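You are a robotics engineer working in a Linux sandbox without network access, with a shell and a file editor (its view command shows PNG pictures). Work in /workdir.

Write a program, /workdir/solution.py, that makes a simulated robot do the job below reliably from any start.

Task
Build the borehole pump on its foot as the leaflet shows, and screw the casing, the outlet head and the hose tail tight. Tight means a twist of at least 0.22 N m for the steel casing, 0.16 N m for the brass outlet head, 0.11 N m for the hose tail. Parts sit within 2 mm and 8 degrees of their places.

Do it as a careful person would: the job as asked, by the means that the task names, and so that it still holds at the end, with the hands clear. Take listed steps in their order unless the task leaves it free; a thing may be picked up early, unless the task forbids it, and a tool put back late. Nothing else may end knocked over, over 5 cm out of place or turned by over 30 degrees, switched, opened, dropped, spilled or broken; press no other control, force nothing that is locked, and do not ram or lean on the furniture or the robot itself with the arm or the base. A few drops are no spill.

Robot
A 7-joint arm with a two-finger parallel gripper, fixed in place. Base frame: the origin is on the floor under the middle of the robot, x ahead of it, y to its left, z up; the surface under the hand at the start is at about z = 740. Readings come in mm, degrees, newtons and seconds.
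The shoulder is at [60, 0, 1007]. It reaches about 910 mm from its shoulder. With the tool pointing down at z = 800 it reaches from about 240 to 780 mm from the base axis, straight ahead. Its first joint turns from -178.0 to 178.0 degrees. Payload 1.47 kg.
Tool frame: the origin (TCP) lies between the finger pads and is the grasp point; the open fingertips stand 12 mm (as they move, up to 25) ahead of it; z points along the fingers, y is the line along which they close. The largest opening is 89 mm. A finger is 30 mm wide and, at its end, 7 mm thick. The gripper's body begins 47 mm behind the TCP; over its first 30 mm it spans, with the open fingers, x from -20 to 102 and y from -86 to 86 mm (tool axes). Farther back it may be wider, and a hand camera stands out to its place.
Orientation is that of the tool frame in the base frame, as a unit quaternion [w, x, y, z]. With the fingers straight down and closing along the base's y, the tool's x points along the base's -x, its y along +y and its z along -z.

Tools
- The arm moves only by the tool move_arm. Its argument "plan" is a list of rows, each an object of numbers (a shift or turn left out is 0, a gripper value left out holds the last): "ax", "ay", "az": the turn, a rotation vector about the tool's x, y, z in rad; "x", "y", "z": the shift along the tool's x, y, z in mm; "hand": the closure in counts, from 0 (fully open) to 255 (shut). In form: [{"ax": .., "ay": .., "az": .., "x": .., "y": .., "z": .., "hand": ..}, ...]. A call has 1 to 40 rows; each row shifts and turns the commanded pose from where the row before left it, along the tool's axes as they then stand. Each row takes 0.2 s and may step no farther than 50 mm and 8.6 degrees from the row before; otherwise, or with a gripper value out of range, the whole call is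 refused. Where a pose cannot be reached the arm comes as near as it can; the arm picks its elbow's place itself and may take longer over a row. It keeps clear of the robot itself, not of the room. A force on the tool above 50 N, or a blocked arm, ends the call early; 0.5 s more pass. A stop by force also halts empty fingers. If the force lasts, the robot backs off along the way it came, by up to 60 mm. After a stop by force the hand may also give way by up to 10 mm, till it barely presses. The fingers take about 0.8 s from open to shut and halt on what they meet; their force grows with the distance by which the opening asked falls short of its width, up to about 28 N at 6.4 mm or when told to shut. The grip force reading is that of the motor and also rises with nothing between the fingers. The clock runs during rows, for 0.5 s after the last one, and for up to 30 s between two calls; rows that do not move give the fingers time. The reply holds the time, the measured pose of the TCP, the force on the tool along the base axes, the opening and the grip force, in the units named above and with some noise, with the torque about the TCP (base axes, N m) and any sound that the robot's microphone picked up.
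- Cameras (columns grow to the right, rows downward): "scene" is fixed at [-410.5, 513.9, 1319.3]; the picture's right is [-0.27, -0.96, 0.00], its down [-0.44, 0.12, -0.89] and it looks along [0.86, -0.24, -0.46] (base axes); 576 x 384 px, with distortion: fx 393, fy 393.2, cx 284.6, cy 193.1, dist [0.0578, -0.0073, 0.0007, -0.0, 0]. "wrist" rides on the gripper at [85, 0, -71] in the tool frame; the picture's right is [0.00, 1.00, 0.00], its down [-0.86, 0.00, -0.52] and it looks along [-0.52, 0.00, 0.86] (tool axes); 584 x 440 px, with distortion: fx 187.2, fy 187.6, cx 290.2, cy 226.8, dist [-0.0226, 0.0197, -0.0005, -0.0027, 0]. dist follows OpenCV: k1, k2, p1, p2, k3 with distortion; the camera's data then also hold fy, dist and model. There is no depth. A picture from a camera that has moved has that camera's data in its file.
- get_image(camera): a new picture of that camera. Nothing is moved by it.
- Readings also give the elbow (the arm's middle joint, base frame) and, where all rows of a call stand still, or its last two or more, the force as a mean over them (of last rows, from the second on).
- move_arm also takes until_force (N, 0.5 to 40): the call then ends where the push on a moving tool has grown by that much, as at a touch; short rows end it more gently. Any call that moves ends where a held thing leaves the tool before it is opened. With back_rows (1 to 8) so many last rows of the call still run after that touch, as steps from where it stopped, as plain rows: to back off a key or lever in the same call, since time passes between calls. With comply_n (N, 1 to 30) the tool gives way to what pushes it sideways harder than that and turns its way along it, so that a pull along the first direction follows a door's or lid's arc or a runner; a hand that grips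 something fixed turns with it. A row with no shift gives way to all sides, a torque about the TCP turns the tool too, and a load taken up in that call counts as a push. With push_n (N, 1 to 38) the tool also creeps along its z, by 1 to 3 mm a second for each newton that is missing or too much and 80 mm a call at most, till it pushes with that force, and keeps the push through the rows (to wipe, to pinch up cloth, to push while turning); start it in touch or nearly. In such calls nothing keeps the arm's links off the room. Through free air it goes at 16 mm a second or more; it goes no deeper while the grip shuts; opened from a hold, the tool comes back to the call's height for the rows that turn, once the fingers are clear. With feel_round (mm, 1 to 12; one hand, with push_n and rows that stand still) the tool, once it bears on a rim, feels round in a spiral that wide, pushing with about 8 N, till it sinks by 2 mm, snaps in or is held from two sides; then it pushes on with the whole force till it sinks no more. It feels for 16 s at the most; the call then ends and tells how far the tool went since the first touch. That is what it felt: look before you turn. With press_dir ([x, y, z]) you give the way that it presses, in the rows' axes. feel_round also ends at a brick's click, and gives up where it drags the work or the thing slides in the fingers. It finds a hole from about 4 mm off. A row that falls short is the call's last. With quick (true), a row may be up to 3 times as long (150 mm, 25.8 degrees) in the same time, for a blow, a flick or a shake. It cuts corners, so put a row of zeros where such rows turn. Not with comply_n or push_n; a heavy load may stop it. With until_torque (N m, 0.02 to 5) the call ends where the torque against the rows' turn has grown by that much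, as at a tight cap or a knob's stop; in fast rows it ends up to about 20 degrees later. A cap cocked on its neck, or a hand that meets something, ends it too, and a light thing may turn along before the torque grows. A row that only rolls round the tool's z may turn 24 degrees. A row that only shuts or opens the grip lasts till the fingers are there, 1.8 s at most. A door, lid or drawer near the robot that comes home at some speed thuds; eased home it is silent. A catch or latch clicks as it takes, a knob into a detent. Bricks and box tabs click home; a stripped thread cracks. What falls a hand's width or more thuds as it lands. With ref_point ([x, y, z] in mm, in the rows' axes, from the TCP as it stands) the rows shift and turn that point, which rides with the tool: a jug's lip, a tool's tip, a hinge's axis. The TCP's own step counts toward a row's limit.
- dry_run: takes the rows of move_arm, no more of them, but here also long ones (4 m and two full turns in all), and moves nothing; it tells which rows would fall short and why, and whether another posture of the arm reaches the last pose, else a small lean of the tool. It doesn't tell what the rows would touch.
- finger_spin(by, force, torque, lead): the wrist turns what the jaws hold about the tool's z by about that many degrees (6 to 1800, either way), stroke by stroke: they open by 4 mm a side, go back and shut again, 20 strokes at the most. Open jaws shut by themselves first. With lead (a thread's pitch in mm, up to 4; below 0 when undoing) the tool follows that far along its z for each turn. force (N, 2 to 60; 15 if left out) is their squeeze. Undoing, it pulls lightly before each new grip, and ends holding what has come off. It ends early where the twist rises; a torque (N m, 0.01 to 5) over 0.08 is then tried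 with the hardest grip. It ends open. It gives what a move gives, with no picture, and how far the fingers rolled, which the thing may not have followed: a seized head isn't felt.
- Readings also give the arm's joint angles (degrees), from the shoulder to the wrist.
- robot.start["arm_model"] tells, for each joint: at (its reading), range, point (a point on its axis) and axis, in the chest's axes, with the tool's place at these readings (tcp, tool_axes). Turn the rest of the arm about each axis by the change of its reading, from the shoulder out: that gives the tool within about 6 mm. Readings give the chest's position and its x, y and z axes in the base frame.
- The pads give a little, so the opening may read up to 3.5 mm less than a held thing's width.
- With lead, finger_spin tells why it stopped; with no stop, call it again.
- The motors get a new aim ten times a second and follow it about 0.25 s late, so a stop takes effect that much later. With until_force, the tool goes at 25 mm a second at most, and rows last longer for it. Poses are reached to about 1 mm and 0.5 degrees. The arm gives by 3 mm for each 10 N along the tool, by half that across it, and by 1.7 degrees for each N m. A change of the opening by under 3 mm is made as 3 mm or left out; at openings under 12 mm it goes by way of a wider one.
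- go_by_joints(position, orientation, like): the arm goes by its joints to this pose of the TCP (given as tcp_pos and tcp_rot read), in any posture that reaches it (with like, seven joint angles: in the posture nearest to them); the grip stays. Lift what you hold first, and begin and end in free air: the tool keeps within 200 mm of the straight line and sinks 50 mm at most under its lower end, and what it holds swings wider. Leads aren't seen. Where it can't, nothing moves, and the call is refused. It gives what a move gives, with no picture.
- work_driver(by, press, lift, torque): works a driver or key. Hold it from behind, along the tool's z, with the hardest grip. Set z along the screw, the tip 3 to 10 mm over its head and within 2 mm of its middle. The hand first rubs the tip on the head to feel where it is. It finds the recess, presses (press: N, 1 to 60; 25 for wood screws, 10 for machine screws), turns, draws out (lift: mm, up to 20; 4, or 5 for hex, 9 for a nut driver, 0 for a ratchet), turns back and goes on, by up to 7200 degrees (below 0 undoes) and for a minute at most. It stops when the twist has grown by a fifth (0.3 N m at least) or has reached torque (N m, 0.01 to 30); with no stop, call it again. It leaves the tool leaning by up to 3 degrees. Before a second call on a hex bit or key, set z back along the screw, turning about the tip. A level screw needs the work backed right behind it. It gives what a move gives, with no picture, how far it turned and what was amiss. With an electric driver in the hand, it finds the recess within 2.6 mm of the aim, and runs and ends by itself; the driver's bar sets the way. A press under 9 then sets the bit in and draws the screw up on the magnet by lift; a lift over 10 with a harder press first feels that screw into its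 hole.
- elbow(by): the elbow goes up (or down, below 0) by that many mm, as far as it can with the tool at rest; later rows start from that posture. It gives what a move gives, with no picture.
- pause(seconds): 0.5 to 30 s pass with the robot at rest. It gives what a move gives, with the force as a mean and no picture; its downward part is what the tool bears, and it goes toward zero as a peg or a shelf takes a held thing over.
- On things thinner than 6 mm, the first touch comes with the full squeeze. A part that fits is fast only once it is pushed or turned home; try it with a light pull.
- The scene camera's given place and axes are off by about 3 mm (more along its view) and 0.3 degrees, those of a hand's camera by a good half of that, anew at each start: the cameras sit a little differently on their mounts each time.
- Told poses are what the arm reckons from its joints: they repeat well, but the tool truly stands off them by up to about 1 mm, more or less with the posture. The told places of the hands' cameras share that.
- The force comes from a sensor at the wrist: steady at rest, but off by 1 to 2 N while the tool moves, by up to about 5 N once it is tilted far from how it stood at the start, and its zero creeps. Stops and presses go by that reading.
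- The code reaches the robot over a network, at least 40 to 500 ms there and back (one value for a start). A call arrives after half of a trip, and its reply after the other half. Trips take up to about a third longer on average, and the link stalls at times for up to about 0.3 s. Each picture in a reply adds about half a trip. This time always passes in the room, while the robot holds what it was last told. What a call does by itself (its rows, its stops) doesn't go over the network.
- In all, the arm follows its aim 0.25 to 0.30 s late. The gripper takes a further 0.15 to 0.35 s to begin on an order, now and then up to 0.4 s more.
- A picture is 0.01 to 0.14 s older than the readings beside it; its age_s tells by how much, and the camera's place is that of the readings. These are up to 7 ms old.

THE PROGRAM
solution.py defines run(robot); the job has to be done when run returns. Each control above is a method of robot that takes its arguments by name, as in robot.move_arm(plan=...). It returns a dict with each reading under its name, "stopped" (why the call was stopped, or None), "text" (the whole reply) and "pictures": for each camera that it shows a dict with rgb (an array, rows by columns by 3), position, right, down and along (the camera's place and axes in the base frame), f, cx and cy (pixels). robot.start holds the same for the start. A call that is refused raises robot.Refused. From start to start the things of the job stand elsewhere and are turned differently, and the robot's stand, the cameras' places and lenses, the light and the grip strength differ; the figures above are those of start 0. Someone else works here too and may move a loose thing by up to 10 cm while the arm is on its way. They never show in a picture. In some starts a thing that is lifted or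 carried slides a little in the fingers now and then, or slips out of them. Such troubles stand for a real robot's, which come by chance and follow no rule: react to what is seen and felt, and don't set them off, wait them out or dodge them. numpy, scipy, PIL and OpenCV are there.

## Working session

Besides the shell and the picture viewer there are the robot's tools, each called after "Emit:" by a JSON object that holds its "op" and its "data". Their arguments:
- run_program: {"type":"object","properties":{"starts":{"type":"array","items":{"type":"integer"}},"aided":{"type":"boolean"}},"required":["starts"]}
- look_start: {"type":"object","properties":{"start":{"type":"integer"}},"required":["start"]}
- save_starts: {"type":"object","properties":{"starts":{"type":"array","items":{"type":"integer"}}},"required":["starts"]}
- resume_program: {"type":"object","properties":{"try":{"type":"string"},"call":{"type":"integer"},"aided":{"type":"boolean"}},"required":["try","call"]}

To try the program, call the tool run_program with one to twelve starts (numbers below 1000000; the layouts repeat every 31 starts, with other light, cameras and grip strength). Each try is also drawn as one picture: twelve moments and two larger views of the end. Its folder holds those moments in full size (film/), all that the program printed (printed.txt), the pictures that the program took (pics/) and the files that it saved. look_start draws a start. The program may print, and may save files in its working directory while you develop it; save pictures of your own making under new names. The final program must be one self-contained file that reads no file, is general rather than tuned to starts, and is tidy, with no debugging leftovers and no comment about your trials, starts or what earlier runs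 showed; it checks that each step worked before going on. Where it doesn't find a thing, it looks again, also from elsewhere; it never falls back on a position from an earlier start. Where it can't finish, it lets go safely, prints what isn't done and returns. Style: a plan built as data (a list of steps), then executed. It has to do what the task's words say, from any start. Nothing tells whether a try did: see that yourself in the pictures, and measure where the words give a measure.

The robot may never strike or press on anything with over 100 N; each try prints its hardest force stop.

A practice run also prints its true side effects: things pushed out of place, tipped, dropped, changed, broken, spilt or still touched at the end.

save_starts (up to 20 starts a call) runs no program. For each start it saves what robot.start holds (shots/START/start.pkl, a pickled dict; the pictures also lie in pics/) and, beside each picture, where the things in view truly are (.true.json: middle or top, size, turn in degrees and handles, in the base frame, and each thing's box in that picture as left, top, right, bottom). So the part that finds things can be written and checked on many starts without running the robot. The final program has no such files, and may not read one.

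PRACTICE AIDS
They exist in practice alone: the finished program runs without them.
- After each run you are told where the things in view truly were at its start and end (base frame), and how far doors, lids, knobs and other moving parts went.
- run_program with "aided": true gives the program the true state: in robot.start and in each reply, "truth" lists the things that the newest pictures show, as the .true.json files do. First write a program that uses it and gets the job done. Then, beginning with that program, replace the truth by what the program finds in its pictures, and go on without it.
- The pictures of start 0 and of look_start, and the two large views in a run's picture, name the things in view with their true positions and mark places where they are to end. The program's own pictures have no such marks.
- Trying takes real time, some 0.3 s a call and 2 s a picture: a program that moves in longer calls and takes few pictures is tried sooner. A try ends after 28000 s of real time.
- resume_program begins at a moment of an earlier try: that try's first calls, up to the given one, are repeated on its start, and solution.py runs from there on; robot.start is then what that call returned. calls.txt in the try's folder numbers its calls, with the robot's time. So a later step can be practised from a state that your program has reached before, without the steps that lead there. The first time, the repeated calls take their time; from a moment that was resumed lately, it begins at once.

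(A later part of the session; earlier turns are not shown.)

Emit:
{"op": "run_program", "data": {"starts": [321,316,335,336,337,338,339,340,352,322,323,349], "aided": true}}

```text
start 321: the program ran to its end; ended at 1054 s after 432 calls; force stops 0; side effects: none; picture: runs/044_start321/film.png
truly, at the start (base frame, mm): blue intake screen middle [424.0, 238.0, 751.0], turned -39.0 degrees; cream impeller middle [502.0, 185.0, 746.0], turned 32.0 degrees; black diffuser middle [444.0, 149.0, 751.0], turned -53.0 degrees; cream impeller middle [331.0, 399.0, 746.0], turned 59.0 degrees; black diffuser middle [718.0, 218.0, 751.0], turned 129.0 degrees; cream impeller middle [317.0, 282.0, 746.0], turned -16.0 degrees; black diffuser middle [569.0, 101.0, 751.0], turned 33.0 degrees; cream impeller middle [352.0, 206.0, 746.0], turned -25.0 degrees; black diffuser middle [660.0, 166.0, 751.0], turned 0.0 degrees; cream impeller middle [644.0, 13.0, 746.0], turned 11.0 degrees; black diffuser middle [554.0, 367.0, 751.0], turned -13.0 degrees; green shaft guide middle [833.0, 112.0, 755.0], turned 110.0 degrees; red poppet middle [395.0, 325.0, 755.0], turned 101.0 degrees; steel casing middle [677.0, 293.0, 812.0], turned -118.0 degrees; brass outlet head middle [762.0, 60.0, 758.0], turned -70.0 degrees; hose tail middle [496.0, 328.0, 763.0], turned 123.0 degrees
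truly, at the end (base frame, mm): blue intake screen middle [587.0, 219.0, 779.0], turned -39.0 degrees; steel casing middle [587.0, 219.0, 864.0], turned -97.0 degrees; brass outlet head middle [587.0, 219.0, 948.0], turned -27.0 degrees; hose tail middle [587.0, 219.0, 980.0], turned 120.0 degrees; leaflet middle [773.0, 406.0, 873.0], turned -45.0 degrees; small drilled block middle [442.0, 421.0, 751.0], turned -45.0 degrees
leaflet [774. 405.]
The pump is built, and its three threads are tight.
calls 432 real 1066 s

start 316: the program ran to its end; ended at 1130 s after 440 calls; force stops 0; side effects: none; picture: runs/044_start316/film.png
truly, at the start (base frame, mm): blue intake screen middle [616.0, 421.0, 751.0], turned 35.0 degrees; cream impeller middle [351.0, 405.0, 746.0], turned 86.0 degrees; black diffuser middle [731.0, 11.0, 751.0], turned -18.0 degrees; cream impeller middle [449.0, 603.0, 746.0], turned 59.0 degrees; black diffuser middle [585.0, 71.0, 751.0], turned -28.0 degrees; cream impeller middle [286.0, 363.0, 746.0], turned 14.0 degrees; black diffuser middle [668.0, 147.0, 751.0], turned -154.0 degrees; cream impeller middle [531.0, 591.0, 746.0], turned 28.0 degrees; black diffuser middle [580.0, 202.0, 751.0], turned -96.0 degrees; cream impeller middle [494.0, 148.0, 746.0], turned -114.0 degrees; black diffuser middle [424.0, 236.0, 751.0], turned 144.0 degrees; green shaft guide middle [762.0, 236.0, 755.0], turned -90.0 degrees; red poppet middle [485.0, 280.0, 755.0], turned -125.0 degrees; steel casing middle [690.0, 324.0, 812.0], turned -74.0 degrees; brass outlet head middle [828.0, 130.0, 758.0], turned -139.0 degrees; hose tail middle [547.0, 393.0, 763.0], turned -129.0 degrees
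truly, at the end (base frame, mm): blue intake screen middle [587.0, 290.0, 779.0], turned 27.0 degrees; steel casing middle [587.0, 290.0, 864.0], turned -96.0 degrees; brass outlet head middle [587.0, 290.0, 948.0], turned -107.0 degrees; hose tail middle [587.0, 290.0, 980.0], turned -132.0 degrees; leaflet middle [773.0, 476.0, 873.0], turned -45.0 degrees; small drilled block middle [442.0, 491.0, 751.0], turned -45.0 degrees
leaflet [773. 477.]
The pump is built, and its three threads are tight.
calls 440 real 1070 s

start 335: the program ran to its end; ended at 1202 s after 425 calls; force stops 0; side effects: none; picture: runs/044_start335/film.png
truly, at the start (base frame, mm): blue intake screen middle [510.0, 394.0, 751.0], turned -54.0 degrees; cream impeller middle [496.0, 560.0, 746.0], turned -132.0 degrees; black diffuser middle [577.0, 83.0, 751.0], turned 7.0 degrees; cream impeller middle [600.0, 363.0, 746.0], turned 86.0 degrees; black diffuser middle [523.0, 180.0, 751.0], turned 93.0 degrees; cream impeller middle [255.0, 307.0, 746.0], turned 117.0 degrees; black diffuser middle [403.0, 238.0, 751.0], turned 78.0 degrees; cream impeller middle [327.0, 413.0, 746.0], turned -33.0 degrees; black diffuser middle [575.0, -42.0, 751.0], turned 61.0 degrees; cream impeller middle [467.0, 292.0, 746.0], turned 9.0 degrees; black diffuser middle [752.0, 5.0, 751.0], turned 58.0 degrees; green shaft guide middle [722.0, 209.0, 755.0], turned -76.0 degrees; red poppet middle [369.0, 314.0, 755.0], turned 79.0 degrees; steel casing middle [707.0, 108.0, 812.0], turned 57.0 degrees; brass outlet head middle [634.0, 150.0, 758.0], turned -48.0 degrees; hose tail middle [313.0, 520.0, 763.0], turned -141.0 degrees
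truly, at the end (base frame, mm): blue intake screen middle [551.0, 255.0, 779.0], turned -118.0 degrees; steel casing middle [552.0, 255.0, 864.0], turned 82.0 degrees; brass outlet head middle [552.0, 255.0, 948.0], turned -29.0 degrees; hose tail middle [552.0, 255.0, 980.0], turned 170.0 degrees; leaflet middle [750.0, 422.0, 873.0], turned -47.0 degrees; small drilled block middle [407.0, 456.0, 751.0], turned -45.0 degrees
leaflet [750. 423.]
The pump is built, and its three threads are tight.
calls 425 real 1249 s

start 336: the program ran to its end; ended at 1365 s after 496 calls; force stops 0; side effects: none; picture: runs/044_start336/film.png
truly, at the start (base frame, mm): blue intake screen middle [495.0, 460.0, 751.0], turned -35.0 degrees; cream impeller middle [169.0, 373.0, 746.0], turned -139.0 degrees; black diffuser middle [687.0, 68.0, 751.0], turned -21.0 degrees; cream impeller middle [273.0, 320.0, 746.0], turned 62.0 degrees; black diffuser middle [550.0, 125.0, 751.0], turned -42.0 degrees; cream impeller middle [399.0, 291.0, 746.0], turned -101.0 degrees; black diffuser middle [637.0, 322.0, 751.0], turned 99.0 degrees; cream impeller middle [326.0, 441.0, 746.0], turned 48.0 degrees; black diffuser middle [458.0, 164.0, 751.0], turned -142.0 degrees; cream impeller middle [468.0, 357.0, 745.0], turned 73.0 degrees; black diffuser middle [560.0, 399.0, 751.0], turned 163.0 degrees; green shaft guide middle [677.0, 229.0, 755.0], turned 133.0 degrees; red poppet middle [250.0, 392.0, 755.0], turned -128.0 degrees; steel casing middle [763.0, 191.0, 812.0], turned -24.0 degrees; brass outlet head middle [598.0, 203.0, 758.0], turned -133.0 degrees; hose tail middle [364.0, 199.0, 763.0], turned 9.0 degrees
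truly, at the end (base frame, mm): blue intake screen middle [517.0, 290.0, 779.0], turned -39.0 degrees; steel casing middle [516.0, 290.0, 864.0], turned 10.0 degrees; brass outlet head middle [516.0, 290.0, 948.0], turned -113.0 degrees; hose tail middle [516.0, 290.0, 980.0], turned 6.0 degrees; leaflet middle [703.0, 476.0, 873.0], turned -45.0 degrees; small drilled block middle [371.0, 491.0, 751.0], turned -45.0 degrees
leaflet [700. 476.]
Trouble fitting the impeller: the fingers did not close on the impeller
The pump is built, and its three threads are tight.
calls 496 real 1316 s

start 337: the program ran to its end; ended at 1248 s after 492 calls; force stops 0; side effects: none; picture: runs/044_start337/film.png
truly, at the start (base frame, mm): blue intake screen middle [592.0, 218.0, 751.0], turned -45.0 degrees; cream impeller middle [499.0, 419.0, 746.0], turned -23.0 degrees; black diffuser middle [588.0, -211.0, 751.0], turned 39.0 degrees; cream impeller middle [394.0, 345.0, 746.0], turned 33.0 degrees; black diffuser middle [470.0, -189.0, 751.0], turned 7.0 degrees; cream impeller middle [431.0, 213.0, 746.0], turned 87.0 degrees; black diffuser middle [736.0, -160.0, 751.0], turned 91.0 degrees; cream impeller middle [479.0, 113.0, 746.0], turned -171.0 degrees; black diffuser middle [649.0, -12.0, 751.0], turned -115.0 degrees; cream impeller middle [695.0, 328.0, 746.0], turned -123.0 degrees; black diffuser middle [645.0, -86.0, 751.0], turned -95.0 degrees; green shaft guide middle [561.0, -44.0, 755.0], turned -67.0 degrees; red poppet middle [689.0, 66.0, 755.0], turned 20.0 degrees; steel casing middle [755.0, -231.0, 812.0], turned -99.0 degrees; brass outlet head middle [455.0, -32.0, 758.0], turned 18.0 degrees; hose tail middle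 [376.0, 109.0, 763.0], turned -29.0 degrees
truly, at the end (base frame, mm): blue intake screen middle [570.0, 90.0, 779.0], turned -107.0 degrees; steel casing middle [570.0, 90.0, 864.0], turned -79.0 degrees; brass outlet head middle [570.0, 90.0, 948.0], turned 30.0 degrees; hose tail middle [570.0, 90.0, 980.0], turned -31.0 degrees; leaflet middle [834.0, 90.0, 873.0], turned -90.0 degrees; small drilled block middle [610.0, 335.0, 751.0], turned -90.0 degrees
leaflet [832.  93.]
The pump is built, and its three threads are tight.
calls 492 real 1140 s

start 338: the program ran to its end; ended at 1270 s after 528 calls; force stops 0; side effects: none; picture: runs/044_start338/film.png
truly, at the start (base frame, mm): blue intake screen middle [707.0, -112.0, 751.0], turned 14.0 degrees; cream impeller middle [455.0, -14.0, 746.0], turned -92.0 degrees; black diffuser middle [499.0, -87.0, 751.0], turned 22.0 degrees; cream impeller middle [688.0, -9.0, 746.0], turned 179.0 degrees; black diffuser middle [555.0, -169.0, 751.0], turned 135.0 degrees; cream impeller middle [544.0, 5.0, 745.0], turned -107.0 degrees; black diffuser middle [679.0, -281.0, 751.0], turned 170.0 degrees; cream impeller middle [565.0, 212.0, 746.0], turned 45.0 degrees; black diffuser middle [630.0, -463.0, 751.0], turned 81.0 degrees; cream impeller middle [504.0, 80.0, 746.0], turned -138.0 degrees; black diffuser middle [466.0, -221.0, 751.0], turned -73.0 degrees; green shaft guide middle [492.0, -318.0, 755.0], turned 180.0 degrees; red poppet middle [546.0, -6.0, 766.0], turned 147.0 degrees; steel casing middle [766.0, -472.0, 812.0], turned 137.0 degrees; brass outlet head middle [749.0, -367.0, 758.0], turned -171.0 degrees; hose tail middle [599.0, 98.0, 763.0],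 turned 129.0 degrees
truly, at the end (base frame, mm): blue intake screen middle [621.0, -110.0, 779.0], turned 41.0 degrees; steel casing middle [620.0, -110.0, 864.0], turned 148.0 degrees; brass outlet head middle [620.0, -110.0, 948.0], turned -156.0 degrees; hose tail middle [620.0, -110.0, 980.0], turned 160.0 degrees; leaflet middle [884.0, -110.0, 873.0], turned -90.0 degrees; small drilled block middle [660.0, 135.0, 751.0], turned -90.0 degrees
leaflet [ 883. -108.]
Trouble fitting the shaft guide: stopped in row 6: the held thing left the tool; the commanded pose is now the measured one
The pump is built, and its three threads are tight.
calls 528 real 1257 s

start 339: the program ran to its end; ended at 1041 s after 413 calls; force stops 0; side effects: none; picture: runs/044_start339/film.png
truly, at the start (base frame, mm): blue intake screen middle [717.0, -208.0, 751.0], turned 142.0 degrees; cream impeller middle [743.0, 17.0, 746.0], turned -110.0 degrees; black diffuser middle [470.0, -81.0, 751.0], turned 3.0 degrees; cream impeller middle [511.0, 101.0, 746.0], turned -41.0 degrees; black diffuser middle [484.0, -286.0, 751.0], turned 57.0 degrees; cream impeller middle [508.0, 29.0, 746.0], turned -67.0 degrees; black diffuser middle [593.0, -355.0, 751.0], turned -57.0 degrees; cream impeller middle [714.0, -56.0, 746.0], turned 108.0 degrees; black diffuser middle [494.0, -164.0, 751.0], turned -24.0 degrees; cream impeller middle [740.0, -125.0, 746.0], turned -176.0 degrees; black diffuser middle [630.0, 26.0, 751.0], turned 122.0 degrees; green shaft guide middle [625.0, -269.0, 755.0], turned 130.0 degrees; red poppet middle [804.0, 139.0, 755.0], turned 102.0 degrees; steel casing middle [495.0, -382.0, 812.0], turned -42.0 degrees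; brass outlet head middle [702.0, -362.0, 758.0], turned -69.0 degrees; hose tail middle [578.0, 207.0, 763.0], turned 8.0 degrees
truly, at the end (base frame, mm): blue intake screen middle [620.0, -110.0, 779.0], turned 148.0 degrees; steel casing middle [620.0, -110.0, 864.0], turned -9.0 degrees; brass outlet head middle [620.0, -110.0, 948.0], turned -62.0 degrees; hose tail middle [620.0, -110.0, 980.0], turned -30.0 degrees; leaflet middle [884.0, -167.0, 873.0], turned -90.0 degrees; small drilled block middle [660.0, 135.0, 751.0], turned -90.0 degrees
leaflet [ 883. -168.]
The pump is built, and its three threads are tight.
calls 413 real 1001 s

start 340: the program ran to its end; ended at 1281 s after 551 calls; force stops 0; side effects: none; picture: runs/044_start340/film.png
truly, at the start (base frame, mm): blue intake screen middle [689.0, 249.0, 751.0], turned -42.0 degrees; cream impeller middle [408.0, 215.0, 746.0], turned 142.0 degrees; black diffuser middle [516.0, 68.0, 751.0], turned -29.0 degrees; cream impeller middle [469.0, 162.0, 746.0], turned 140.0 degrees; black diffuser middle [692.0, 72.0, 751.0], turned -54.0 degrees; cream impeller middle [305.0, 236.0, 746.0], turned -17.0 degrees; black diffuser middle [805.0, 81.0, 751.0], turned -103.0 degrees; cream impeller middle [512.0, 642.0, 746.0], turned -30.0 degrees; black diffuser middle [718.0, 170.0, 751.0], turned 149.0 degrees; cream impeller middle [427.0, 99.0, 746.0], turned 75.0 degrees; black diffuser middle [617.0, -39.0, 751.0], turned 163.0 degrees; green shaft guide middle [571.0, 360.0, 755.0], turned 74.0 degrees; red poppet middle [327.0, 378.0, 755.0], turned -102.0 degrees; steel casing middle [865.0, 193.0, 812.0], turned 167.0 degrees; brass outlet head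 middle [608.0, 145.0, 758.0], turned 39.0 degrees; hose tail middle [475.0, 287.0, 763.0], turned 106.0 degrees
truly, at the end (base frame, mm): blue intake screen middle [552.0, 255.0, 779.0], turned -46.0 degrees; steel casing middle [552.0, 255.0, 864.0], turned 174.0 degrees; brass outlet head middle [552.0, 255.0, 948.0], turned -97.0 degrees; hose tail middle [552.0, 255.0, 980.0], turned 107.0 degrees; leaflet middle [702.0, 458.0, 873.0], turned -46.0 degrees; small drilled block middle [407.0, 456.0, 751.0], turned -45.0 degrees
leaflet [703. 458.]
Trouble fitting the outlet head: stopped in row 6: the held thing left the tool; the commanded pose is now the measured one
The pump is built, and its three threads are tight.
calls 551 real 1223 s

start 352: the program ran to its end; ended at 1013 s after 408 calls; force stops 0; side effects: none; picture: runs/044_start352/film.png
truly, at the start (base frame, mm): blue intake screen middle [424.0, 238.0, 751.0], turned -39.0 degrees; cream impeller middle [502.0, 185.0, 746.0], turned 32.0 degrees; black diffuser middle [444.0, 149.0, 751.0], turned -53.0 degrees; cream impeller middle [331.0, 399.0, 746.0], turned 59.0 degrees; black diffuser middle [718.0, 218.0, 751.0], turned 129.0 degrees; cream impeller middle [317.0, 282.0, 746.0], turned -16.0 degrees; black diffuser middle [569.0, 101.0, 751.0], turned 33.0 degrees; cream impeller middle [352.0, 206.0, 746.0], turned -25.0 degrees; black diffuser middle [660.0, 166.0, 751.0], turned 0.0 degrees; cream impeller middle [644.0, 13.0, 746.0], turned 11.0 degrees; black diffuser middle [554.0, 367.0, 751.0], turned -13.0 degrees; green shaft guide middle [833.0, 112.0, 755.0], turned 110.0 degrees; red poppet middle [395.0, 325.0, 755.0], turned 101.0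 degrees; steel casing middle [677.0, 293.0, 812.0], turned -118.0 degrees; brass outlet head middle [762.0, 60.0, 758.0], turned -70.0 degrees; hose tail middle [496.0, 328.0, 763.0], turned 123.0 degrees
truly, at the end (base frame, mm): blue intake screen middle [587.0, 219.0, 779.0], turned -59.0 degrees; steel casing middle [587.0, 219.0, 864.0], turned -93.0 degrees; brass outlet head middle [587.0, 219.0, 948.0], turned -54.0 degrees; hose tail middle [587.0, 219.0, 980.0], turned 116.0 degrees; leaflet middle [773.0, 406.0, 873.0], turned -45.0 degrees; small drilled block middle [442.0, 421.0, 751.0], turned -45.0 degrees
leaflet [774. 406.]
The pump is built, and its three threads are tight.
calls 408 real 1093 s

start 322: the program ran to its end; ended at 1365 s after 599 calls; force stops 0; side effects: none; picture: runs/044_start322/film.png
truly, at the start (base frame, mm): blue intake screen middle [483.0, 491.0, 751.0], turned -44.0 degrees; cream impeller middle [310.0, 255.0, 746.0], turned 133.0 degrees; black diffuser middle [422.0, 252.0, 751.0], turned 48.0 degrees; cream impeller middle [265.0, 408.0, 746.0], turned 40.0 degrees; black diffuser middle [601.0, 240.0, 751.0], turned 7.0 degrees; cream impeller middle [204.0, 439.0, 746.0], turned 100.0 degrees; black diffuser middle [563.0, 108.0, 751.0], turned 171.0 degrees; cream impeller middle [534.0, 446.0, 746.0], turned -43.0 degrees; black diffuser middle [367.0, 308.0, 751.0], turned -62.0 degrees; cream impeller middle [644.0, 310.0, 746.0], turned 79.0 degrees; black diffuser middle [499.0, 188.0, 751.0], turned -106.0 degrees; green shaft guide middle [658.0, 38.0, 755.0], turned -143.0 degrees; red poppet middle [354.0, 420.0, 755.0], turned -76.0 degrees; steel casing middle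 [578.0, 392.0, 812.0], turned -145.0 degrees; brass outlet head middle [729.0, 148.0, 758.0], turned 56.0 degrees; hose tail middle [412.0, 385.0, 763.0], turned -105.0 degrees
truly, at the end (base frame, mm): blue intake screen middle [481.0, 325.0, 779.0], turned -37.0 degrees; steel casing middle [481.0, 325.0, 864.0], turned -107.0 degrees; brass outlet head middle [481.0, 325.0, 948.0], turned 79.0 degrees; hose tail middle [481.0, 325.0, 980.0], turned -124.0 degrees; leaflet middle [670.0, 512.0, 873.0], turned -45.0 degrees; small drilled block middle [336.0, 527.0, 751.0], turned -45.0 degrees
leaflet [669. 513.]
Trouble fitting the intake screen: the fingers did not close on the intake screen
Trouble fitting the hose tail: the hose tail is not on the pump
The pump is built, and its three threads are tight.
calls 599 real 1231 s

start 323: the program ran to its end; ended at 1524 s after 591 calls; force stops 0; side effects: none; picture: runs/044_start323/film.png
truly, at the start (base frame, mm): blue intake screen middle [482.0, 614.0, 751.0], turned -45.0 degrees; cream impeller middle [366.0, 368.0, 746.0], turned 81.0 degrees; black diffuser middle [458.0, 110.0, 751.0], turned 124.0 degrees; cream impeller middle [138.0, 459.0, 746.0], turned 71.0 degrees; black diffuser middle [705.0, 124.0, 751.0], turned -150.0 degrees; cream impeller middle [310.0, 452.0, 746.0], turned -146.0 degrees; black diffuser middle [356.0, 246.0, 751.0], turned 155.0 degrees; cream impeller middle [482.0, 432.0, 746.0], turned -105.0 degrees; black diffuser middle [606.0, 137.0, 751.0], turned -168.0 degrees; cream impeller middle [457.0, 239.0, 746.0], turned -54.0 degrees; black diffuser middle [521.0, 213.0, 751.0], turned 138.0 degrees; green shaft guide middle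 [862.0, 199.0, 755.0], turned 25.0 degrees; red poppet middle [227.0, 381.0, 755.0], turned 84.0 degrees; steel casing middle [654.0, 218.0, 812.0], turned 150.0 degrees; brass outlet head middle [610.0, 331.0, 758.0], turned -131.0 degrees; hose tail middle [510.0, 467.0, 763.0], turned -116.0 degrees
truly, at the end (base frame, mm): blue intake screen middle [481.0, 325.0, 779.0], turned -82.0 degrees; steel casing middle [481.0, 325.0, 864.0], turned 180.0 degrees; brass outlet head middle [481.0, 325.0, 948.0], turned -121.0 degrees; hose tail middle [481.0, 325.0, 980.0], turned -118.0 degrees; leaflet middle [708.0, 462.0, 873.0], turned -46.0 degrees; small drilled block middle [336.0, 527.0, 751.0], turned -45.0 degrees
leaflet [709. 462.]
Trouble fitting the intake screen: the fingers did not close on the intake screen
Trouble fitting the impeller: stopped in row 9: the held thing left the tool; the commanded pose is now the measured one
The pump is built, and its three threads are tight.
calls 591 real 1563 s

start 349: the program ran to its end; ended at 1248 s after 506 calls; force stops 0; side effects: none; picture: runs/044_start349/film.png
truly, at the start (base frame, mm): blue intake screen middle [497.0, 522.0, 751.0], turned 81.0 degrees; cream impeller middle [339.0, 453.0, 746.0], turned 12.0 degrees; black diffuser middle [479.0, 212.0, 751.0], turned -59.0 degrees; cream impeller middle [457.0, 696.0, 746.0], turned 152.0 degrees; black diffuser middle [630.0, 434.0, 751.0], turned -23.0 degrees; cream impeller middle [261.0, 499.0, 746.0], turned -38.0 degrees; black diffuser middle [635.0, 319.0, 751.0], turned 2.0 degrees; cream impeller middle [504.0, 627.0, 746.0], turned 127.0 degrees; black diffuser middle [712.0, 378.0, 751.0],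 turned -57.0 degrees; cream impeller middle [432.0, 329.0, 746.0], turned -43.0 degrees; black diffuser middle [760.0, 124.0, 751.0], turned 65.0 degrees; green shaft guide middle [532.0, 283.0, 755.0], turned -7.0 degrees; red poppet middle [407.0, 480.0, 755.0], turned 52.0 degrees; steel casing middle [814.0, 283.0, 812.0], turned -97.0 degrees; brass outlet head middle [635.0, 164.0, 758.0], turned -35.0 degrees; hose tail middle [450.0, 424.0, 763.0], turned -21.0 degrees
truly, at the end (base frame, mm): blue intake screen middle [551.0, 396.0, 779.0], turned 99.0 degrees; steel casing middle [552.0, 396.0, 864.0], turned -72.0 degrees; brass outlet head middle [552.0, 396.0, 948.0], turned -2.0 degrees; hose tail middle [552.0, 396.0, 980.0], turned -27.0 degrees; leaflet middle [738.0, 582.0, 873.0], turned -45.0 degrees; small drilled block middle [407.0, 598.0, 751.0], turned -45.0 degrees
leaflet [735. 583.]
The pump is built, and its three threads are tight.
calls 506 real 1349 s
```

```bash
cd /workdir && ls && ls tries 2>/dev/null | tail -5
```

```text
dev
pics
runs
shots
solution.py
src
start0
tmp
```

```bash
cd /workdir && cat dev/sum.sh; cat dev/build.sh; dev/sum.sh 044_start322 170 | tail -30
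```

```text
#!/bin/sh
# short account of a run: everything but the routine lines
grep "choose\|examine\|STOP\|!\|survey\|> fit\|SOUND\|REFUSED\|> recover\|take_off" runs/$1/log.txt | grep -v "choose.* t0/.* >None" | sed 's/  */ /g' | cut -c1-${2:-190}
#!/bin/sh
# usage: build.sh [extra dev files appended]
cd /workdir && cat src/*.py "$@" > solution.py && python -c "import ast;ast.parse(open('solution.py').read())" && wc -l solution.py
159 survey() -> None 16 parts ()
179 > fit (impeller@67)
196 > fit (diffuser@64)
214 > fit (impeller@86)
232 > fit (diffuser@83)
249 > fit (impeller@105)
266 > fit (diffuser@102)
283 > fit (impeller@124)
303 > fit (diffuser@121)
320 > fit (impeller@143)
338 > fit (diffuser@140)
355 > fit (shaft guide@159)
373 > fit (poppet@176)
390 > fit (casing@52)
414 STOP finger_spin the twist at the wrist rose to the torque asked for
416 STOP move_arm stopped in row 4: the torque grew by the amount asked; the commanded pose is now the measured one
423 > fit (outlet head@190.5)
450 STOP finger_spin the twist at the wrist rose to the torque asked for
452 STOP move_arm stopped in row 3: the torque grew by the amount asked; the commanded pose is now the measured one
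459 > fit (hose tail@217)
477 SOUND thud
478 ! fit: Trouble('the hose tail is not on the pump')
478 > fit (hose tail@217)
478 > recover (hose tail@217)
527 examine(tail[627.9 26.9 751.7] t95/-55) -> tail[624.7 22.5 751.7] t95/-67 [('ose tail', [624.0, 22.0, 751.0], -158.0, 90)]
527 survey() -> None 1 parts (tail[624.7 22.5 751.7] t95/-67)
527 choose(hose tail) -> tail[624.7 22.5 751.7] t95/-67 P[626.8 17.5 771.9] y-67 l-33.0 r-57 >57.0 
562 examine(tail[502.1 165.7 763. ] t5/-29) -> tail[502.6 165.8 763. ] t0/0 [('ose tail', [503.0, 165.0, 763.0], -149.0, 0)]
588 STOP finger_spin the twist at the wrist rose to the torque asked for
590 STOP move_arm stopped in row 3: the torque grew by the amount asked; the commanded pose is now the measured one
```

```bash
cd /workdir && grep -n "^45[0-9] \|^46[0-9] \|^47[0-9] " runs/044_start322/log.txt | sed 's/  */ /g' | cut -c1-260; ls runs/044_start322 | head -20
```

```text
273:450 STOP finger_spin the twist at the wrist rose to the torque asked for
274:450 spin(1411.37, 0.22) -> True [1.0, 2, 'the twist at the wrist rose to the torque asked for'] T[0.06, -0.05, -0.02] P[480.7 325.6 960.8] y46 l-0.3 r8
275:452 STOP move_arm stopped in row 3: the torque grew by the amount asked; the commanded pose is now the measured one
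276:452 meets_twist(0.18) -> True [None, None, 'stopped in row 3: the torque grew by the amount asked; the commanded pose is now the measured one'] T[0.04, -0.06, -0.19] P[480.7 325.6 960.8] y46 l-0.3 r8
277:458 lower(P[480.2 317.7 988.6] y88 l45.0 r69) -> 5.98 d[-0.3 -0.2 0. ] F[0.1, -0.2, 1.8]
278:459 gauge(outlet head@190.5) -> 190.48 
279:459 > fit (hose tail@217)
280:459 choose(hose tail) -> tail[411.2 385.3 763. ] t0/0 P[401.4 385.7 792.4] y-2 l45.0 r-70 >None 
281:464 rims tail[411.2 385.3 763. ] t0/0 moved [ 0.9 0.3 -0.1] share 0.77 tilt 0.0
282:464 rims tail[411.2 385.3 763. ] t180/-180 moved [ 2.4 -0. 0. ] share 0.23 tilt 180.0
283:466 lower(P[402.3 386.1 792.3] y-2 l45.0 r-70) -> 0.00 d[ 0. -0.3 -0. ] F[-1.6, 1.1, 1.8]
284:467 close_on(tail[412.1 385.7 762.9] t0/0, P[402.3 386.1 792.3] y-2 l45.0 r-70, 13.40) -> None o13.2 G[-13.8 0. 27.8] l45.0 j[ 59 21 0 128 -84 38 134]
285:467 > carry (P[ 402.5 342.4 1026.4] y-12 l45.0 r-78)
286:469 rims tail[411.6 340.4 996.8] t0/50 moved [ 0.5 -0.3 -1.6] share 0.76 tilt 1.1
287:469 look_in_hand() -> None G[-14.5 0.2 29.3] l43.9 j[ 57 -8 3 126 -51 59 100] [('ose tail', [412.0, 340.0, 997.0], -115.0, 0)]
288:472 lower(P[ 471. 327.7 1012.7] y-12 l43.9 r-69) -> 0.00 d[-0.5 0.6 5.1] F[-2.9, -0.5, 15.1]
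289:477 SOUND thud
290:477 lower(P[ 473.5 327. 1025.1] y-12 l45.0 r-69) -> 0.00 d[-0.3 0. 0.6] F[-1.6, 0.6, 1.8]
291:478 gauge(hose tail@217) -> None 
292:478 ! fit: Trouble('the hose tail is not on the pump')
293:478 > fit (hose tail@217)
294:478 > recover (hose tail@217)
bench159.pkl
bench527.pkl
bench73.pkl
calls.txt
film
film.png
full.txt
log.txt
pics
printed.txt
solution.py
truth.jsonl
```

```bash
cd /workdir && cat src/g_job.py
```

```text
# ---------------------------------------------------------------- the job

# where the camera goes to survey the bench, as (u, v, which way its side of the hand points)
SURVEY = ((-60, 200, 1), (30, 0, 1), (-60, -200, 1), (-60, 110, -1), (40, -100, -1), (-80, -260, -1), (60, -380, -1))
ROLL = 50.0      # the hand works this far to either side of the arm's plane, where the wrist is well bent
PLAY = 1.8       # a part that is felt within this of its height is in its place
ATTEMPTS = 6


class Job:
    def __init__(self, robot):
        self.arm = Arm(robot)
        self.todo = list(PLAN)
        self.bench = None
        self.grip = None   # the part in the hand
        self.corner = 0.0  # for an impeller in the hand: where a corner of its bore points, against the hand's yaw
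        self.zero = 0.0    # how much too high everything on the pump feels
        self.surveys = 0   # how often the whole bench has been looked over
        self.tried = []    # the poses at which parts were to be taken, so that a second try differs from the first

    def relief(self, parts=None, built=None):
        bench = self.bench
        return Relief(bench, self.arm.kinematics, bench.parts if parts is None else parts,
                      bench.built if built is None else built)

    # ------------------------------------------------------------ looking

    def look_down(self, place, height, yaw):
        """A picture from that height over place, or from as near there as the arm may go."""
        pose = self.arm.within_reach(Pose.placing(CAMERA, at_height(place, TABLE + height), yaw, LEAN))
        if pose.at[2] < CRUISE and self.bench:
            pose = self.relief().lifted(pose, 89) or self.arm.overhead(pose)
        try:
            self.arm.cruise(pose)
        except Trouble as trouble:
            print(f"Looking from where the arm has got to: {trouble}")
        return self.arm.look(self.bench.ground) if self.bench else self.arm.look()

    def sightings(self):
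        """Likely places of the foot: from the first pictures, then from views across the whole reach."""
        pictures = self.arm.robot.start["pictures"]
        first = [sight_foot(self.arm.view(pictures["wrist"])), sight_foot(View(pictures["scene"]))]
        yield from sorted(first, key=lambda sighting: -sighting[0])
        for direction in (10, 45, -25, 80, -60):
            yield sight_foot(self.look_down(SHOULDER + 520 * heading(direction), 500, direction))

    def find_foot(self):
        for likelihood, place in self.sightings():
            if likelihood < 0.3:
                continue
            try:
                outward = bearing(place - SHOULDER)
                view = self.look_down(place, 400, outward + ROLL)
                foot, facing = measure_foot(view, sight_foot(view)[1])
                views = [self.look_down(foot, 300, outward + roll) for roll in (ROLL, -ROLL)]
                foot, facing, self.arm.mount = calibrate(views, foot, facing)
                self.bench = Bench(foot, facing)
                return
            except Trouble as trouble:
                print(f"Looking on for the foot: {trouble}")
        raise Trouble("the pump's foot was not found")

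    def overview(self):
        """Pictures of the whole bench, each time from other places."""
        self.clear_away(89)
        shift = 45 * min(self.surveys, 1) * heading(135 * self.surveys)[:2]
        self.surveys += 1
        return [self.look_down(self.bench.point(shift + (u, v)), 460, self.bench.facing + 80 * side)
                for u, v, side in SURVEY]

    def survey(self):
        """Finds the parts that are still to be fitted, looking again while one is missing.

        Those that are hard to make out then get a closer look.
        """
        wanted = [step.kind for step in self.todo]
        for _ in range(3):
            self.bench.take_stock(self.overview(), wanted)
            if len(self.bench.parts) == len(wanted):
                break
        for part in list(self.bench.parts):
            if part.kind in (POPPET, TAIL) or not part.stands:
                self.examine(part)

    def examine(self, part):
        """Finds a part anew in close views from four sides."""
        self.clear_away(89)
        outward = bearing(part.centre - SHOULDER)
        tall = 2 * (part.centre[2] - TABLE)
        views = [self.look_down(part.centre - (115 + 0.3 * tall) * heading(outward + side), 185 + tall,
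                                outward + np.copysign(ROLL + 15, side))
                 for side in np.copysign(1, self.arm.pose.roll) * np.array([130, 45, -45, -130])]
        return self.bench.find_again(views, part)

    def look_in_hand(self):
        """Measures how the part sits between the pads."""
        view, pose = self.arm.look(self.bench.ground), self.arm.measured
        part, share = fit_rims(view, self.grip.held(pose), reach=5, rise=2, swing=2 * pose.axes[:, 1])
        grip = Grip.of(part, pose, self.grip.width)
        if share < 0.35 or abs(grip.lean - self.grip.lean) > 10:
            raise Trouble(f"the {part.kind.name} does not sit as it should in the hand")
        self.grip = grip

    # ------------------------------------------------------------ handling

    def clear_away(self, opening):
        """Takes the empty hand up and sets its opening there."""
        self.arm.rise()
        self.arm.set_opening(opening)

    def best_pick(self, parts, picks):
        """The best of the picks for these parts that also has a way out into the open, or None."""
        reliefs = {part: self.relief([other for other in self.bench.parts if other is not part]) for part in parts}
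        return best([pick for part in parts for pick in picks(part)],
                    lambda pick: pick.merit(reliefs[pick.part], self.tried),
                    lambda pick: reliefs[pick.part].route(pick.pose, eased(pick.pose, 0), pick.grip))

    def boxed_in(self):
        """The parts that the hand could no longer get at beside the finished pump."""
        later = self.relief([], FULL_HEIGHT)
        return [part for part in self.bench.parts if apart(part.centre, self.bench.foot) < 160
                and all(pick.merit(later) is None for pick in moving_picks(part))]

    def in_the_way(self, parts):
        """The loose parts that spoil the best grip which there would be on one of these without them."""
        bare = self.relief([])
        pick = best([pick for part in parts for pick in fitting_picks(part) + moving_picks(part) + tight_picks(part)],
                    lambda pick: pick.merit(bare, self.tried))
        if pick is None:
            return []
        self.bench.keep_free = bare.points(pick.pose, pick.opening)
        room = min(bare.room(pick.pose, pick.opening), 8)
        return [other for other in self.bench.parts
                if other is not pick.part and self.relief([other]).room(pick.pose, pick.opening) < room]

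    def choose(self, kind):
        """A pick for fitting a part of this kind, or else one that makes that possible."""
        bench, wanted = self.bench, self.bench.of_kind(kind)
        if not wanted:
            raise Trouble(f"no {kind.name} is in sight")
        free = [part for part in wanted if not bench.burdens(part)]
        burdens = [other for part in wanted for other in bench.burdens(part)]
        boxed_in = self.boxed_in()
        pick = (self.best_pick([part for part in boxed_in if part in free], fitting_picks)
                or self.best_pick(boxed_in, moving_picks) or self.best_pick(free, fitting_picks)
                or self.best_pick(free, moving_picks) or self.best_pick(burdens, moving_picks)
                or self.best_pick(self.in_the_way(free or burdens), moving_picks)
                or self.best_pick(wanted + burdens, tight_picks))
        if pick is None:
            raise Trouble(f"the hand cannot get at the {kind.name}")
        self.tried.append(pick.pose)
        return pick

    def take(self, pick):
        """Takes a part after a last look at it. Returns False if it is not as it was thought to be."""
        self.clear_away(pick.opening)
        self.arm.cruise(pick.pose.raised(HOVER))
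        view = self.arm.look(self.bench.ground)
        part = confirm(view, pick.part)
        if part is None:
            if self.examine(pick.part) is None:
                self.survey()
            return False
        if part.axis @ pick.part.axis < 0.99:
            self.bench.parts[self.bench.parts.index(pick.part)] = part
            return False
        if part.kind is IMPELLER:
            self.corner = hex_corner(view, part) - pick.pose.yaw
        self.close_on(part, pick.pose.shifted(part.centre - pick.part.centre), pick.width)
        self.bench.parts.remove(pick.part)
        return True

    def close_on(self, part, pose, width, tolerance=3.5):
        arm, opening = self.arm, self.arm.opening
        arm.move(pose.at_height(arm.pose.at[2]))
        if arm.lower(pose, force=6) > 1.5:
            raise Trouble(f"the fingers met something on their way down to the {part.kind.name}")
        arm.set_opening(0)
        if arm.opening < 3 or abs(arm.opening - width) > tolerance:
            arm.set_opening(opening)
            raise Trouble(f"the fingers did not close on the {part.kind.name}")
        self.grip = Grip.of(part, arm.pose, arm.opening)

    def carry(self, goal):
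        """Takes the part in the hand to goal, low over the bench."""
        way = self.relief().route(self.arm.pose, goal, self.grip)
        if way is None:
            raise Trouble(f"there is no way for the {self.grip.kind.name}")
        self.arm.move(*way, goal)

    def release(self):
        self.arm.set_opening(self.grip.width + 2 * GAP)
        self.grip = None

    def set_aside(self, lean):
        """Sets the part in the hand down in the open at that lean, and sees how it has come to rest."""
        arm, grip, relief = self.arm, self.grip, self.relief()
        poses = [grip.set_down(place, bearing(place - SHOULDER) + roll, lean)
                 for place in self.bench.free_places() for roll in range(-100, 101, 25)]
        pose = best(poses, lambda pose: relief.merit(pose, grip.width + 2 * GAP, grip, side=arm.pose.roll),
                    lambda pose: relief.route(arm.pose, pose.raised(20), grip))
        if pose is None:
            raise Trouble(f"there is no room to set the {grip.kind.name} down")
        self.carry(pose.raised(20))
        if arm.lower(pose.raised(-6), force=4) > 10:   # too early for the bench: the reading may have wavered
            arm.lower(pose.raised(-6), force=6)
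        part = grip.held(arm.pose)
        self.release()
        self.bench.parts.append(part)
        self.examine(part)

    def fetch(self, kind):
        """Ends with a part of this kind in the hand, held for fitting."""
        for _ in range(12):
            pick = self.choose(kind)
            if self.take(pick):
                if pick.lean_after is None:
                    return
                self.set_aside(pick.lean_after)
        raise Trouble(f"the {kind.name} could not be made ready")

    # ------------------------------------------------------------ at the pump

    def best_yaw(self, pose_at, opening, yaws=None):
        """The yaw at which the hand works best at the pump; pose_at gives the pose for a yaw."""
        relief = self.relief(built=0)
        yaws = bearing(self.bench.foot - SHOULDER) + np.arange(-120, 121, 10) if yaws is None else yaws
        yaw = best(yaws, lambda yaw: relief.merit(pose_at(yaw), opening, side=self.arm.pose.roll))
        if yaw is None:
            raise Trouble("the hand has no room at the pump")
        return yaw

    def insert(self, step):
        """Lowers the part in the hand onto the pump and lets go of it."""
        arm, bench, opening = self.arm, self.bench, self.grip.width + 2 * GAP
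        entry = max(SHAFT_TIP, bench.built) + 8 - step.landing

        def landed(yaw):
            return self.grip.upright(bench.foot + step.landing * UP, yaw)

        def sink():
            """How far over its landing the part stops, and how far beside the pump's axis."""
            short = arm.lower(arm.pose.at_height(landed(yaw).at[2] - 3), force=10) - 3
            return short, apart(self.grip.held(arm.pose).centre, bench.foot)

        keyed = bench.facing - self.corner + np.arange(0, 360, 60) if step.kind is IMPELLER else None
        yaw = self.best_yaw(landed, opening, keyed)
        self.carry(landed(yaw).shifted(entry * UP - 70 * heading(yaw)))
        self.look_in_hand()
        arm.move(landed(yaw).raised(entry))
        short, aside = sink()
        for twist in (4, -4, 8, -8):
            if short < (2 * PLAY if step.kind is IMPELLER else PLAY) or aside > 4:
                break
            if step.kind is IMPELLER and step.landing + short < HEX_TOP + 4:
                arm.move(landed(yaw + twist).raised(short + 2))
            else:
                arm.feel_down(force=10, radius=4)
            short, aside = sink()
        if short > (2 * PLAY if aside < 2 else PLAY):
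            arm.pull_up(entry - short)
            raise Trouble(f"the {step.kind.name} stops {short:.0f} mm over its place")
        self.release()

    def gauge(self, step, above=12.0):
        """The height of the step's part on the pump, as felt on its top; None if it is not there."""
        arm, kind = self.arm, step.kind

        def touching(yaw):
            corner = np.array([-14, 0, fingertip(kind.probe)])
            return Pose.placing(corner, self.bench.foot + (step.seat + kind.height + self.zero) * UP, yaw, 45)

        pose, above = touching(arm.pose.yaw), above + step.landing - step.seat
        if apart(pose.at, arm.pose.at) < 10 and abs(pose.lean - arm.pose.lean) < 20:
            arm.move(arm.pose.at_height(pose.at[2] + above), pose.raised(above))
        else:
            pose = touching(self.best_yaw(touching, kind.probe))
            arm.cruise(pose.raised(above))
        arm.set_opening(kind.probe)
        excess = arm.lower(pose.raised(-6), force=4, gently=above + 6) - 6
        arm.move(arm.pose.raised(8))
        if kind is SCREEN and excess < PLAY:   # its top is flush with the foot's shoulder, so it has to be seen too
            arm.set_opening(89)
            view, screen = arm.look(self.bench.ground), self.bench.on_pump(kind, step.seat)
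            if ring_values(view, view.likeness["blue"], screen, 29, 21).mean() < 0.25:
                return None
        return step.seat + excess if excess > -4 else None

    def feel_foot(self):
        """Touches the bare foot, whose top is shaped like a diffuser's. Later touches are measured from this one."""
        foot = Step(DIFFUSER, FOOT_TOP - DIFFUSER.height)
        height = self.gauge(foot)
        if height is not None and height < foot.seat + 4:
            self.zero = height - foot.seat

    def check(self, step):
        """The height of the step's part, which has to be felt between its landing and its seat."""
        height = self.gauge(step)
        if height is None:
            raise Trouble(f"the {step.kind.name} is not on the pump")
        if not step.seat - PLAY < height < step.landing + PLAY:
            raise Trouble(f"the {step.kind.name} is felt {height - step.seat:+.1f} mm from its place")
        return height

    def set_wrench(self, step, height):
        """Puts the open fingers straight down round a threaded part whose lower end is at that height."""
        width = step.kind.width_at(step.wrench)

        def round_it(yaw):
            return Pose.placing(fingertip(width) * UP, self.bench.foot + (height + step.wrench) * UP, yaw, 0)

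        pose = round_it(bearing(self.bench.foot - SHOULDER))
        self.clear_away(width + 2 * GAP)
        self.arm.cruise(pose.raised(step.kind.height - step.wrench + 10))
        if self.arm.lower(pose, force=6) > 1.5:
            raise Trouble(f"the fingers do not pass round the {step.kind.name}")
        return width

    def tighten(self, step, height):
        """Screws a part down from that height. Tells whether it then bears its twist."""
        arm, width = self.arm, self.set_wrench(step, height)
        tight = arm.spin(360 * max(height - step.seat + 1.5, 1) / PITCH, 1.36 * step.twist)
        if tight:
            arm.set_opening(0)
            tight = arm.meets_twist(1.15 * step.twist)
        arm.set_opening(width + 2 * GAP)
        return tight

    def screw(self, step, height):
        """Screws a part home. If it twice fails to end tight in its place, it is undone and set aside."""
        for _ in range(2):
            tight, height = self.tighten(step, height), self.gauge(step)
            if height is None:
                raise Trouble(f"the {step.kind.name} is not on the pump")
            if tight and abs(height - step.seat) < PLAY:
                return
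        width = self.set_wrench(step, height)
        self.arm.spin(-360 * (THREAD + 1.5) / PITCH, torque=0.6)
        self.arm.set_opening(width + 2 * GAP)
        self.take_off(step.kind, self.gauge(step) or step.landing)
        raise Trouble(f"the {step.kind.name} did not become tight in its place")

    def take_off(self, kind, height):
        """Takes a part that is stuck with its lower end at about that height off the pump and sets it aside."""
        part, width = self.bench.on_pump(kind, height), kind.width_at(kind.hold)
        opening = min(2 * kind.radius + 4 * GAP, 89)

        def holding(yaw):
            return Pose.placing(fitting_point(width), part.at(kind.hold), yaw, kind.leans[0])

        pose = holding(self.best_yaw(holding, opening))
        self.clear_away(opening)
        self.arm.cruise(pose.raised(HOVER))
        self.close_on(part, pose, width, tolerance=opening)
        try:
            self.arm.pull_up(max(SHAFT_TIP, self.bench.built, height) + 10 - height)
        except Trouble:
            self.release()
            raise
        self.set_aside(kind.leans[0])

    def recover(self, step):
        """Empties the hand and finds out where the part is. Returns its height if it sits on the pump."""
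        if self.let_go():
            return None
        self.clear_away(step.kind.probe)
        height = self.gauge(step, above=max(SHAFT_TIP, self.bench.built) + 12 - step.landing)
        if height is None:
            self.survey()
        elif step.seat - PLAY < height < step.landing + PLAY:
            return height
        else:
            self.take_off(step.kind, height)
        return None

    def let_go(self):
        """Sets down what the hand still holds, and tells whether there was anything."""
        if self.grip:
            self.arm.set_opening(0)
        holding = bool(self.grip) and self.arm.opening > self.grip.width / 3
        if holding:
            self.arm.move(self.arm.pose.raised(20))
            self.set_aside(float(np.clip(self.grip.lean, LEANS[0], LEANS[-1])))
        self.grip = None
        return holding

    # ------------------------------------------------------------ the plan

    def prepare(self, again):
        """Finds the foot and the parts."""
        if again:
            self.clear_away(89)
        if self.bench is None:
            self.find_foot()
        self.survey()
        self.feel_foot()

    def fit(self, step, again):
        """Does one step of the plan; after a mishap it first finds out how things stand."""
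        height = self.recover(step) if again else None
        if height is None:
            self.fetch(step.kind)
            self.insert(step)
            height = self.check(step)
        if step.twist:
            self.screw(step, height)
        self.bench.add_to_pump(step)
        self.todo.remove(step)

    def finish(self, again):
        """Leaves the hand empty and clear of the work. A part that cannot be set aside is put straight down."""
        if again and self.grip:
            self.arm.lower(self.arm.pose.raised(TABLE - self.grip.held(self.arm.pose).lowest), force=6)
            self.release()
        self.let_go()
        self.clear_away(89)


def persist(name, action):
    """Starts an action over after each mishap. Tells whether it came to its end."""
    for attempt in range(ATTEMPTS):
        try:
            action(again=attempt > 0)
            return True
        except Exception as mishap:
            print(f"Trouble {name}: {mishap}")
    return False


def run(robot):
    job = Job(robot)
    actions = [("getting ready", job.prepare),
               *((f"fitting the {step.kind.name}", partial(job.fit, step)) for step in PLAN)]
    for name, action in actions:
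        if not persist(name, action):
            break
    if not persist("clearing the hand", job.finish):
        print("The hand could not be cleared.")
    if job.todo:
        print(f"Not fitted: {', '.join(step.kind.name for step in job.todo)}.")
    else:
        print("The pump is built, and its three threads are tight.")
```

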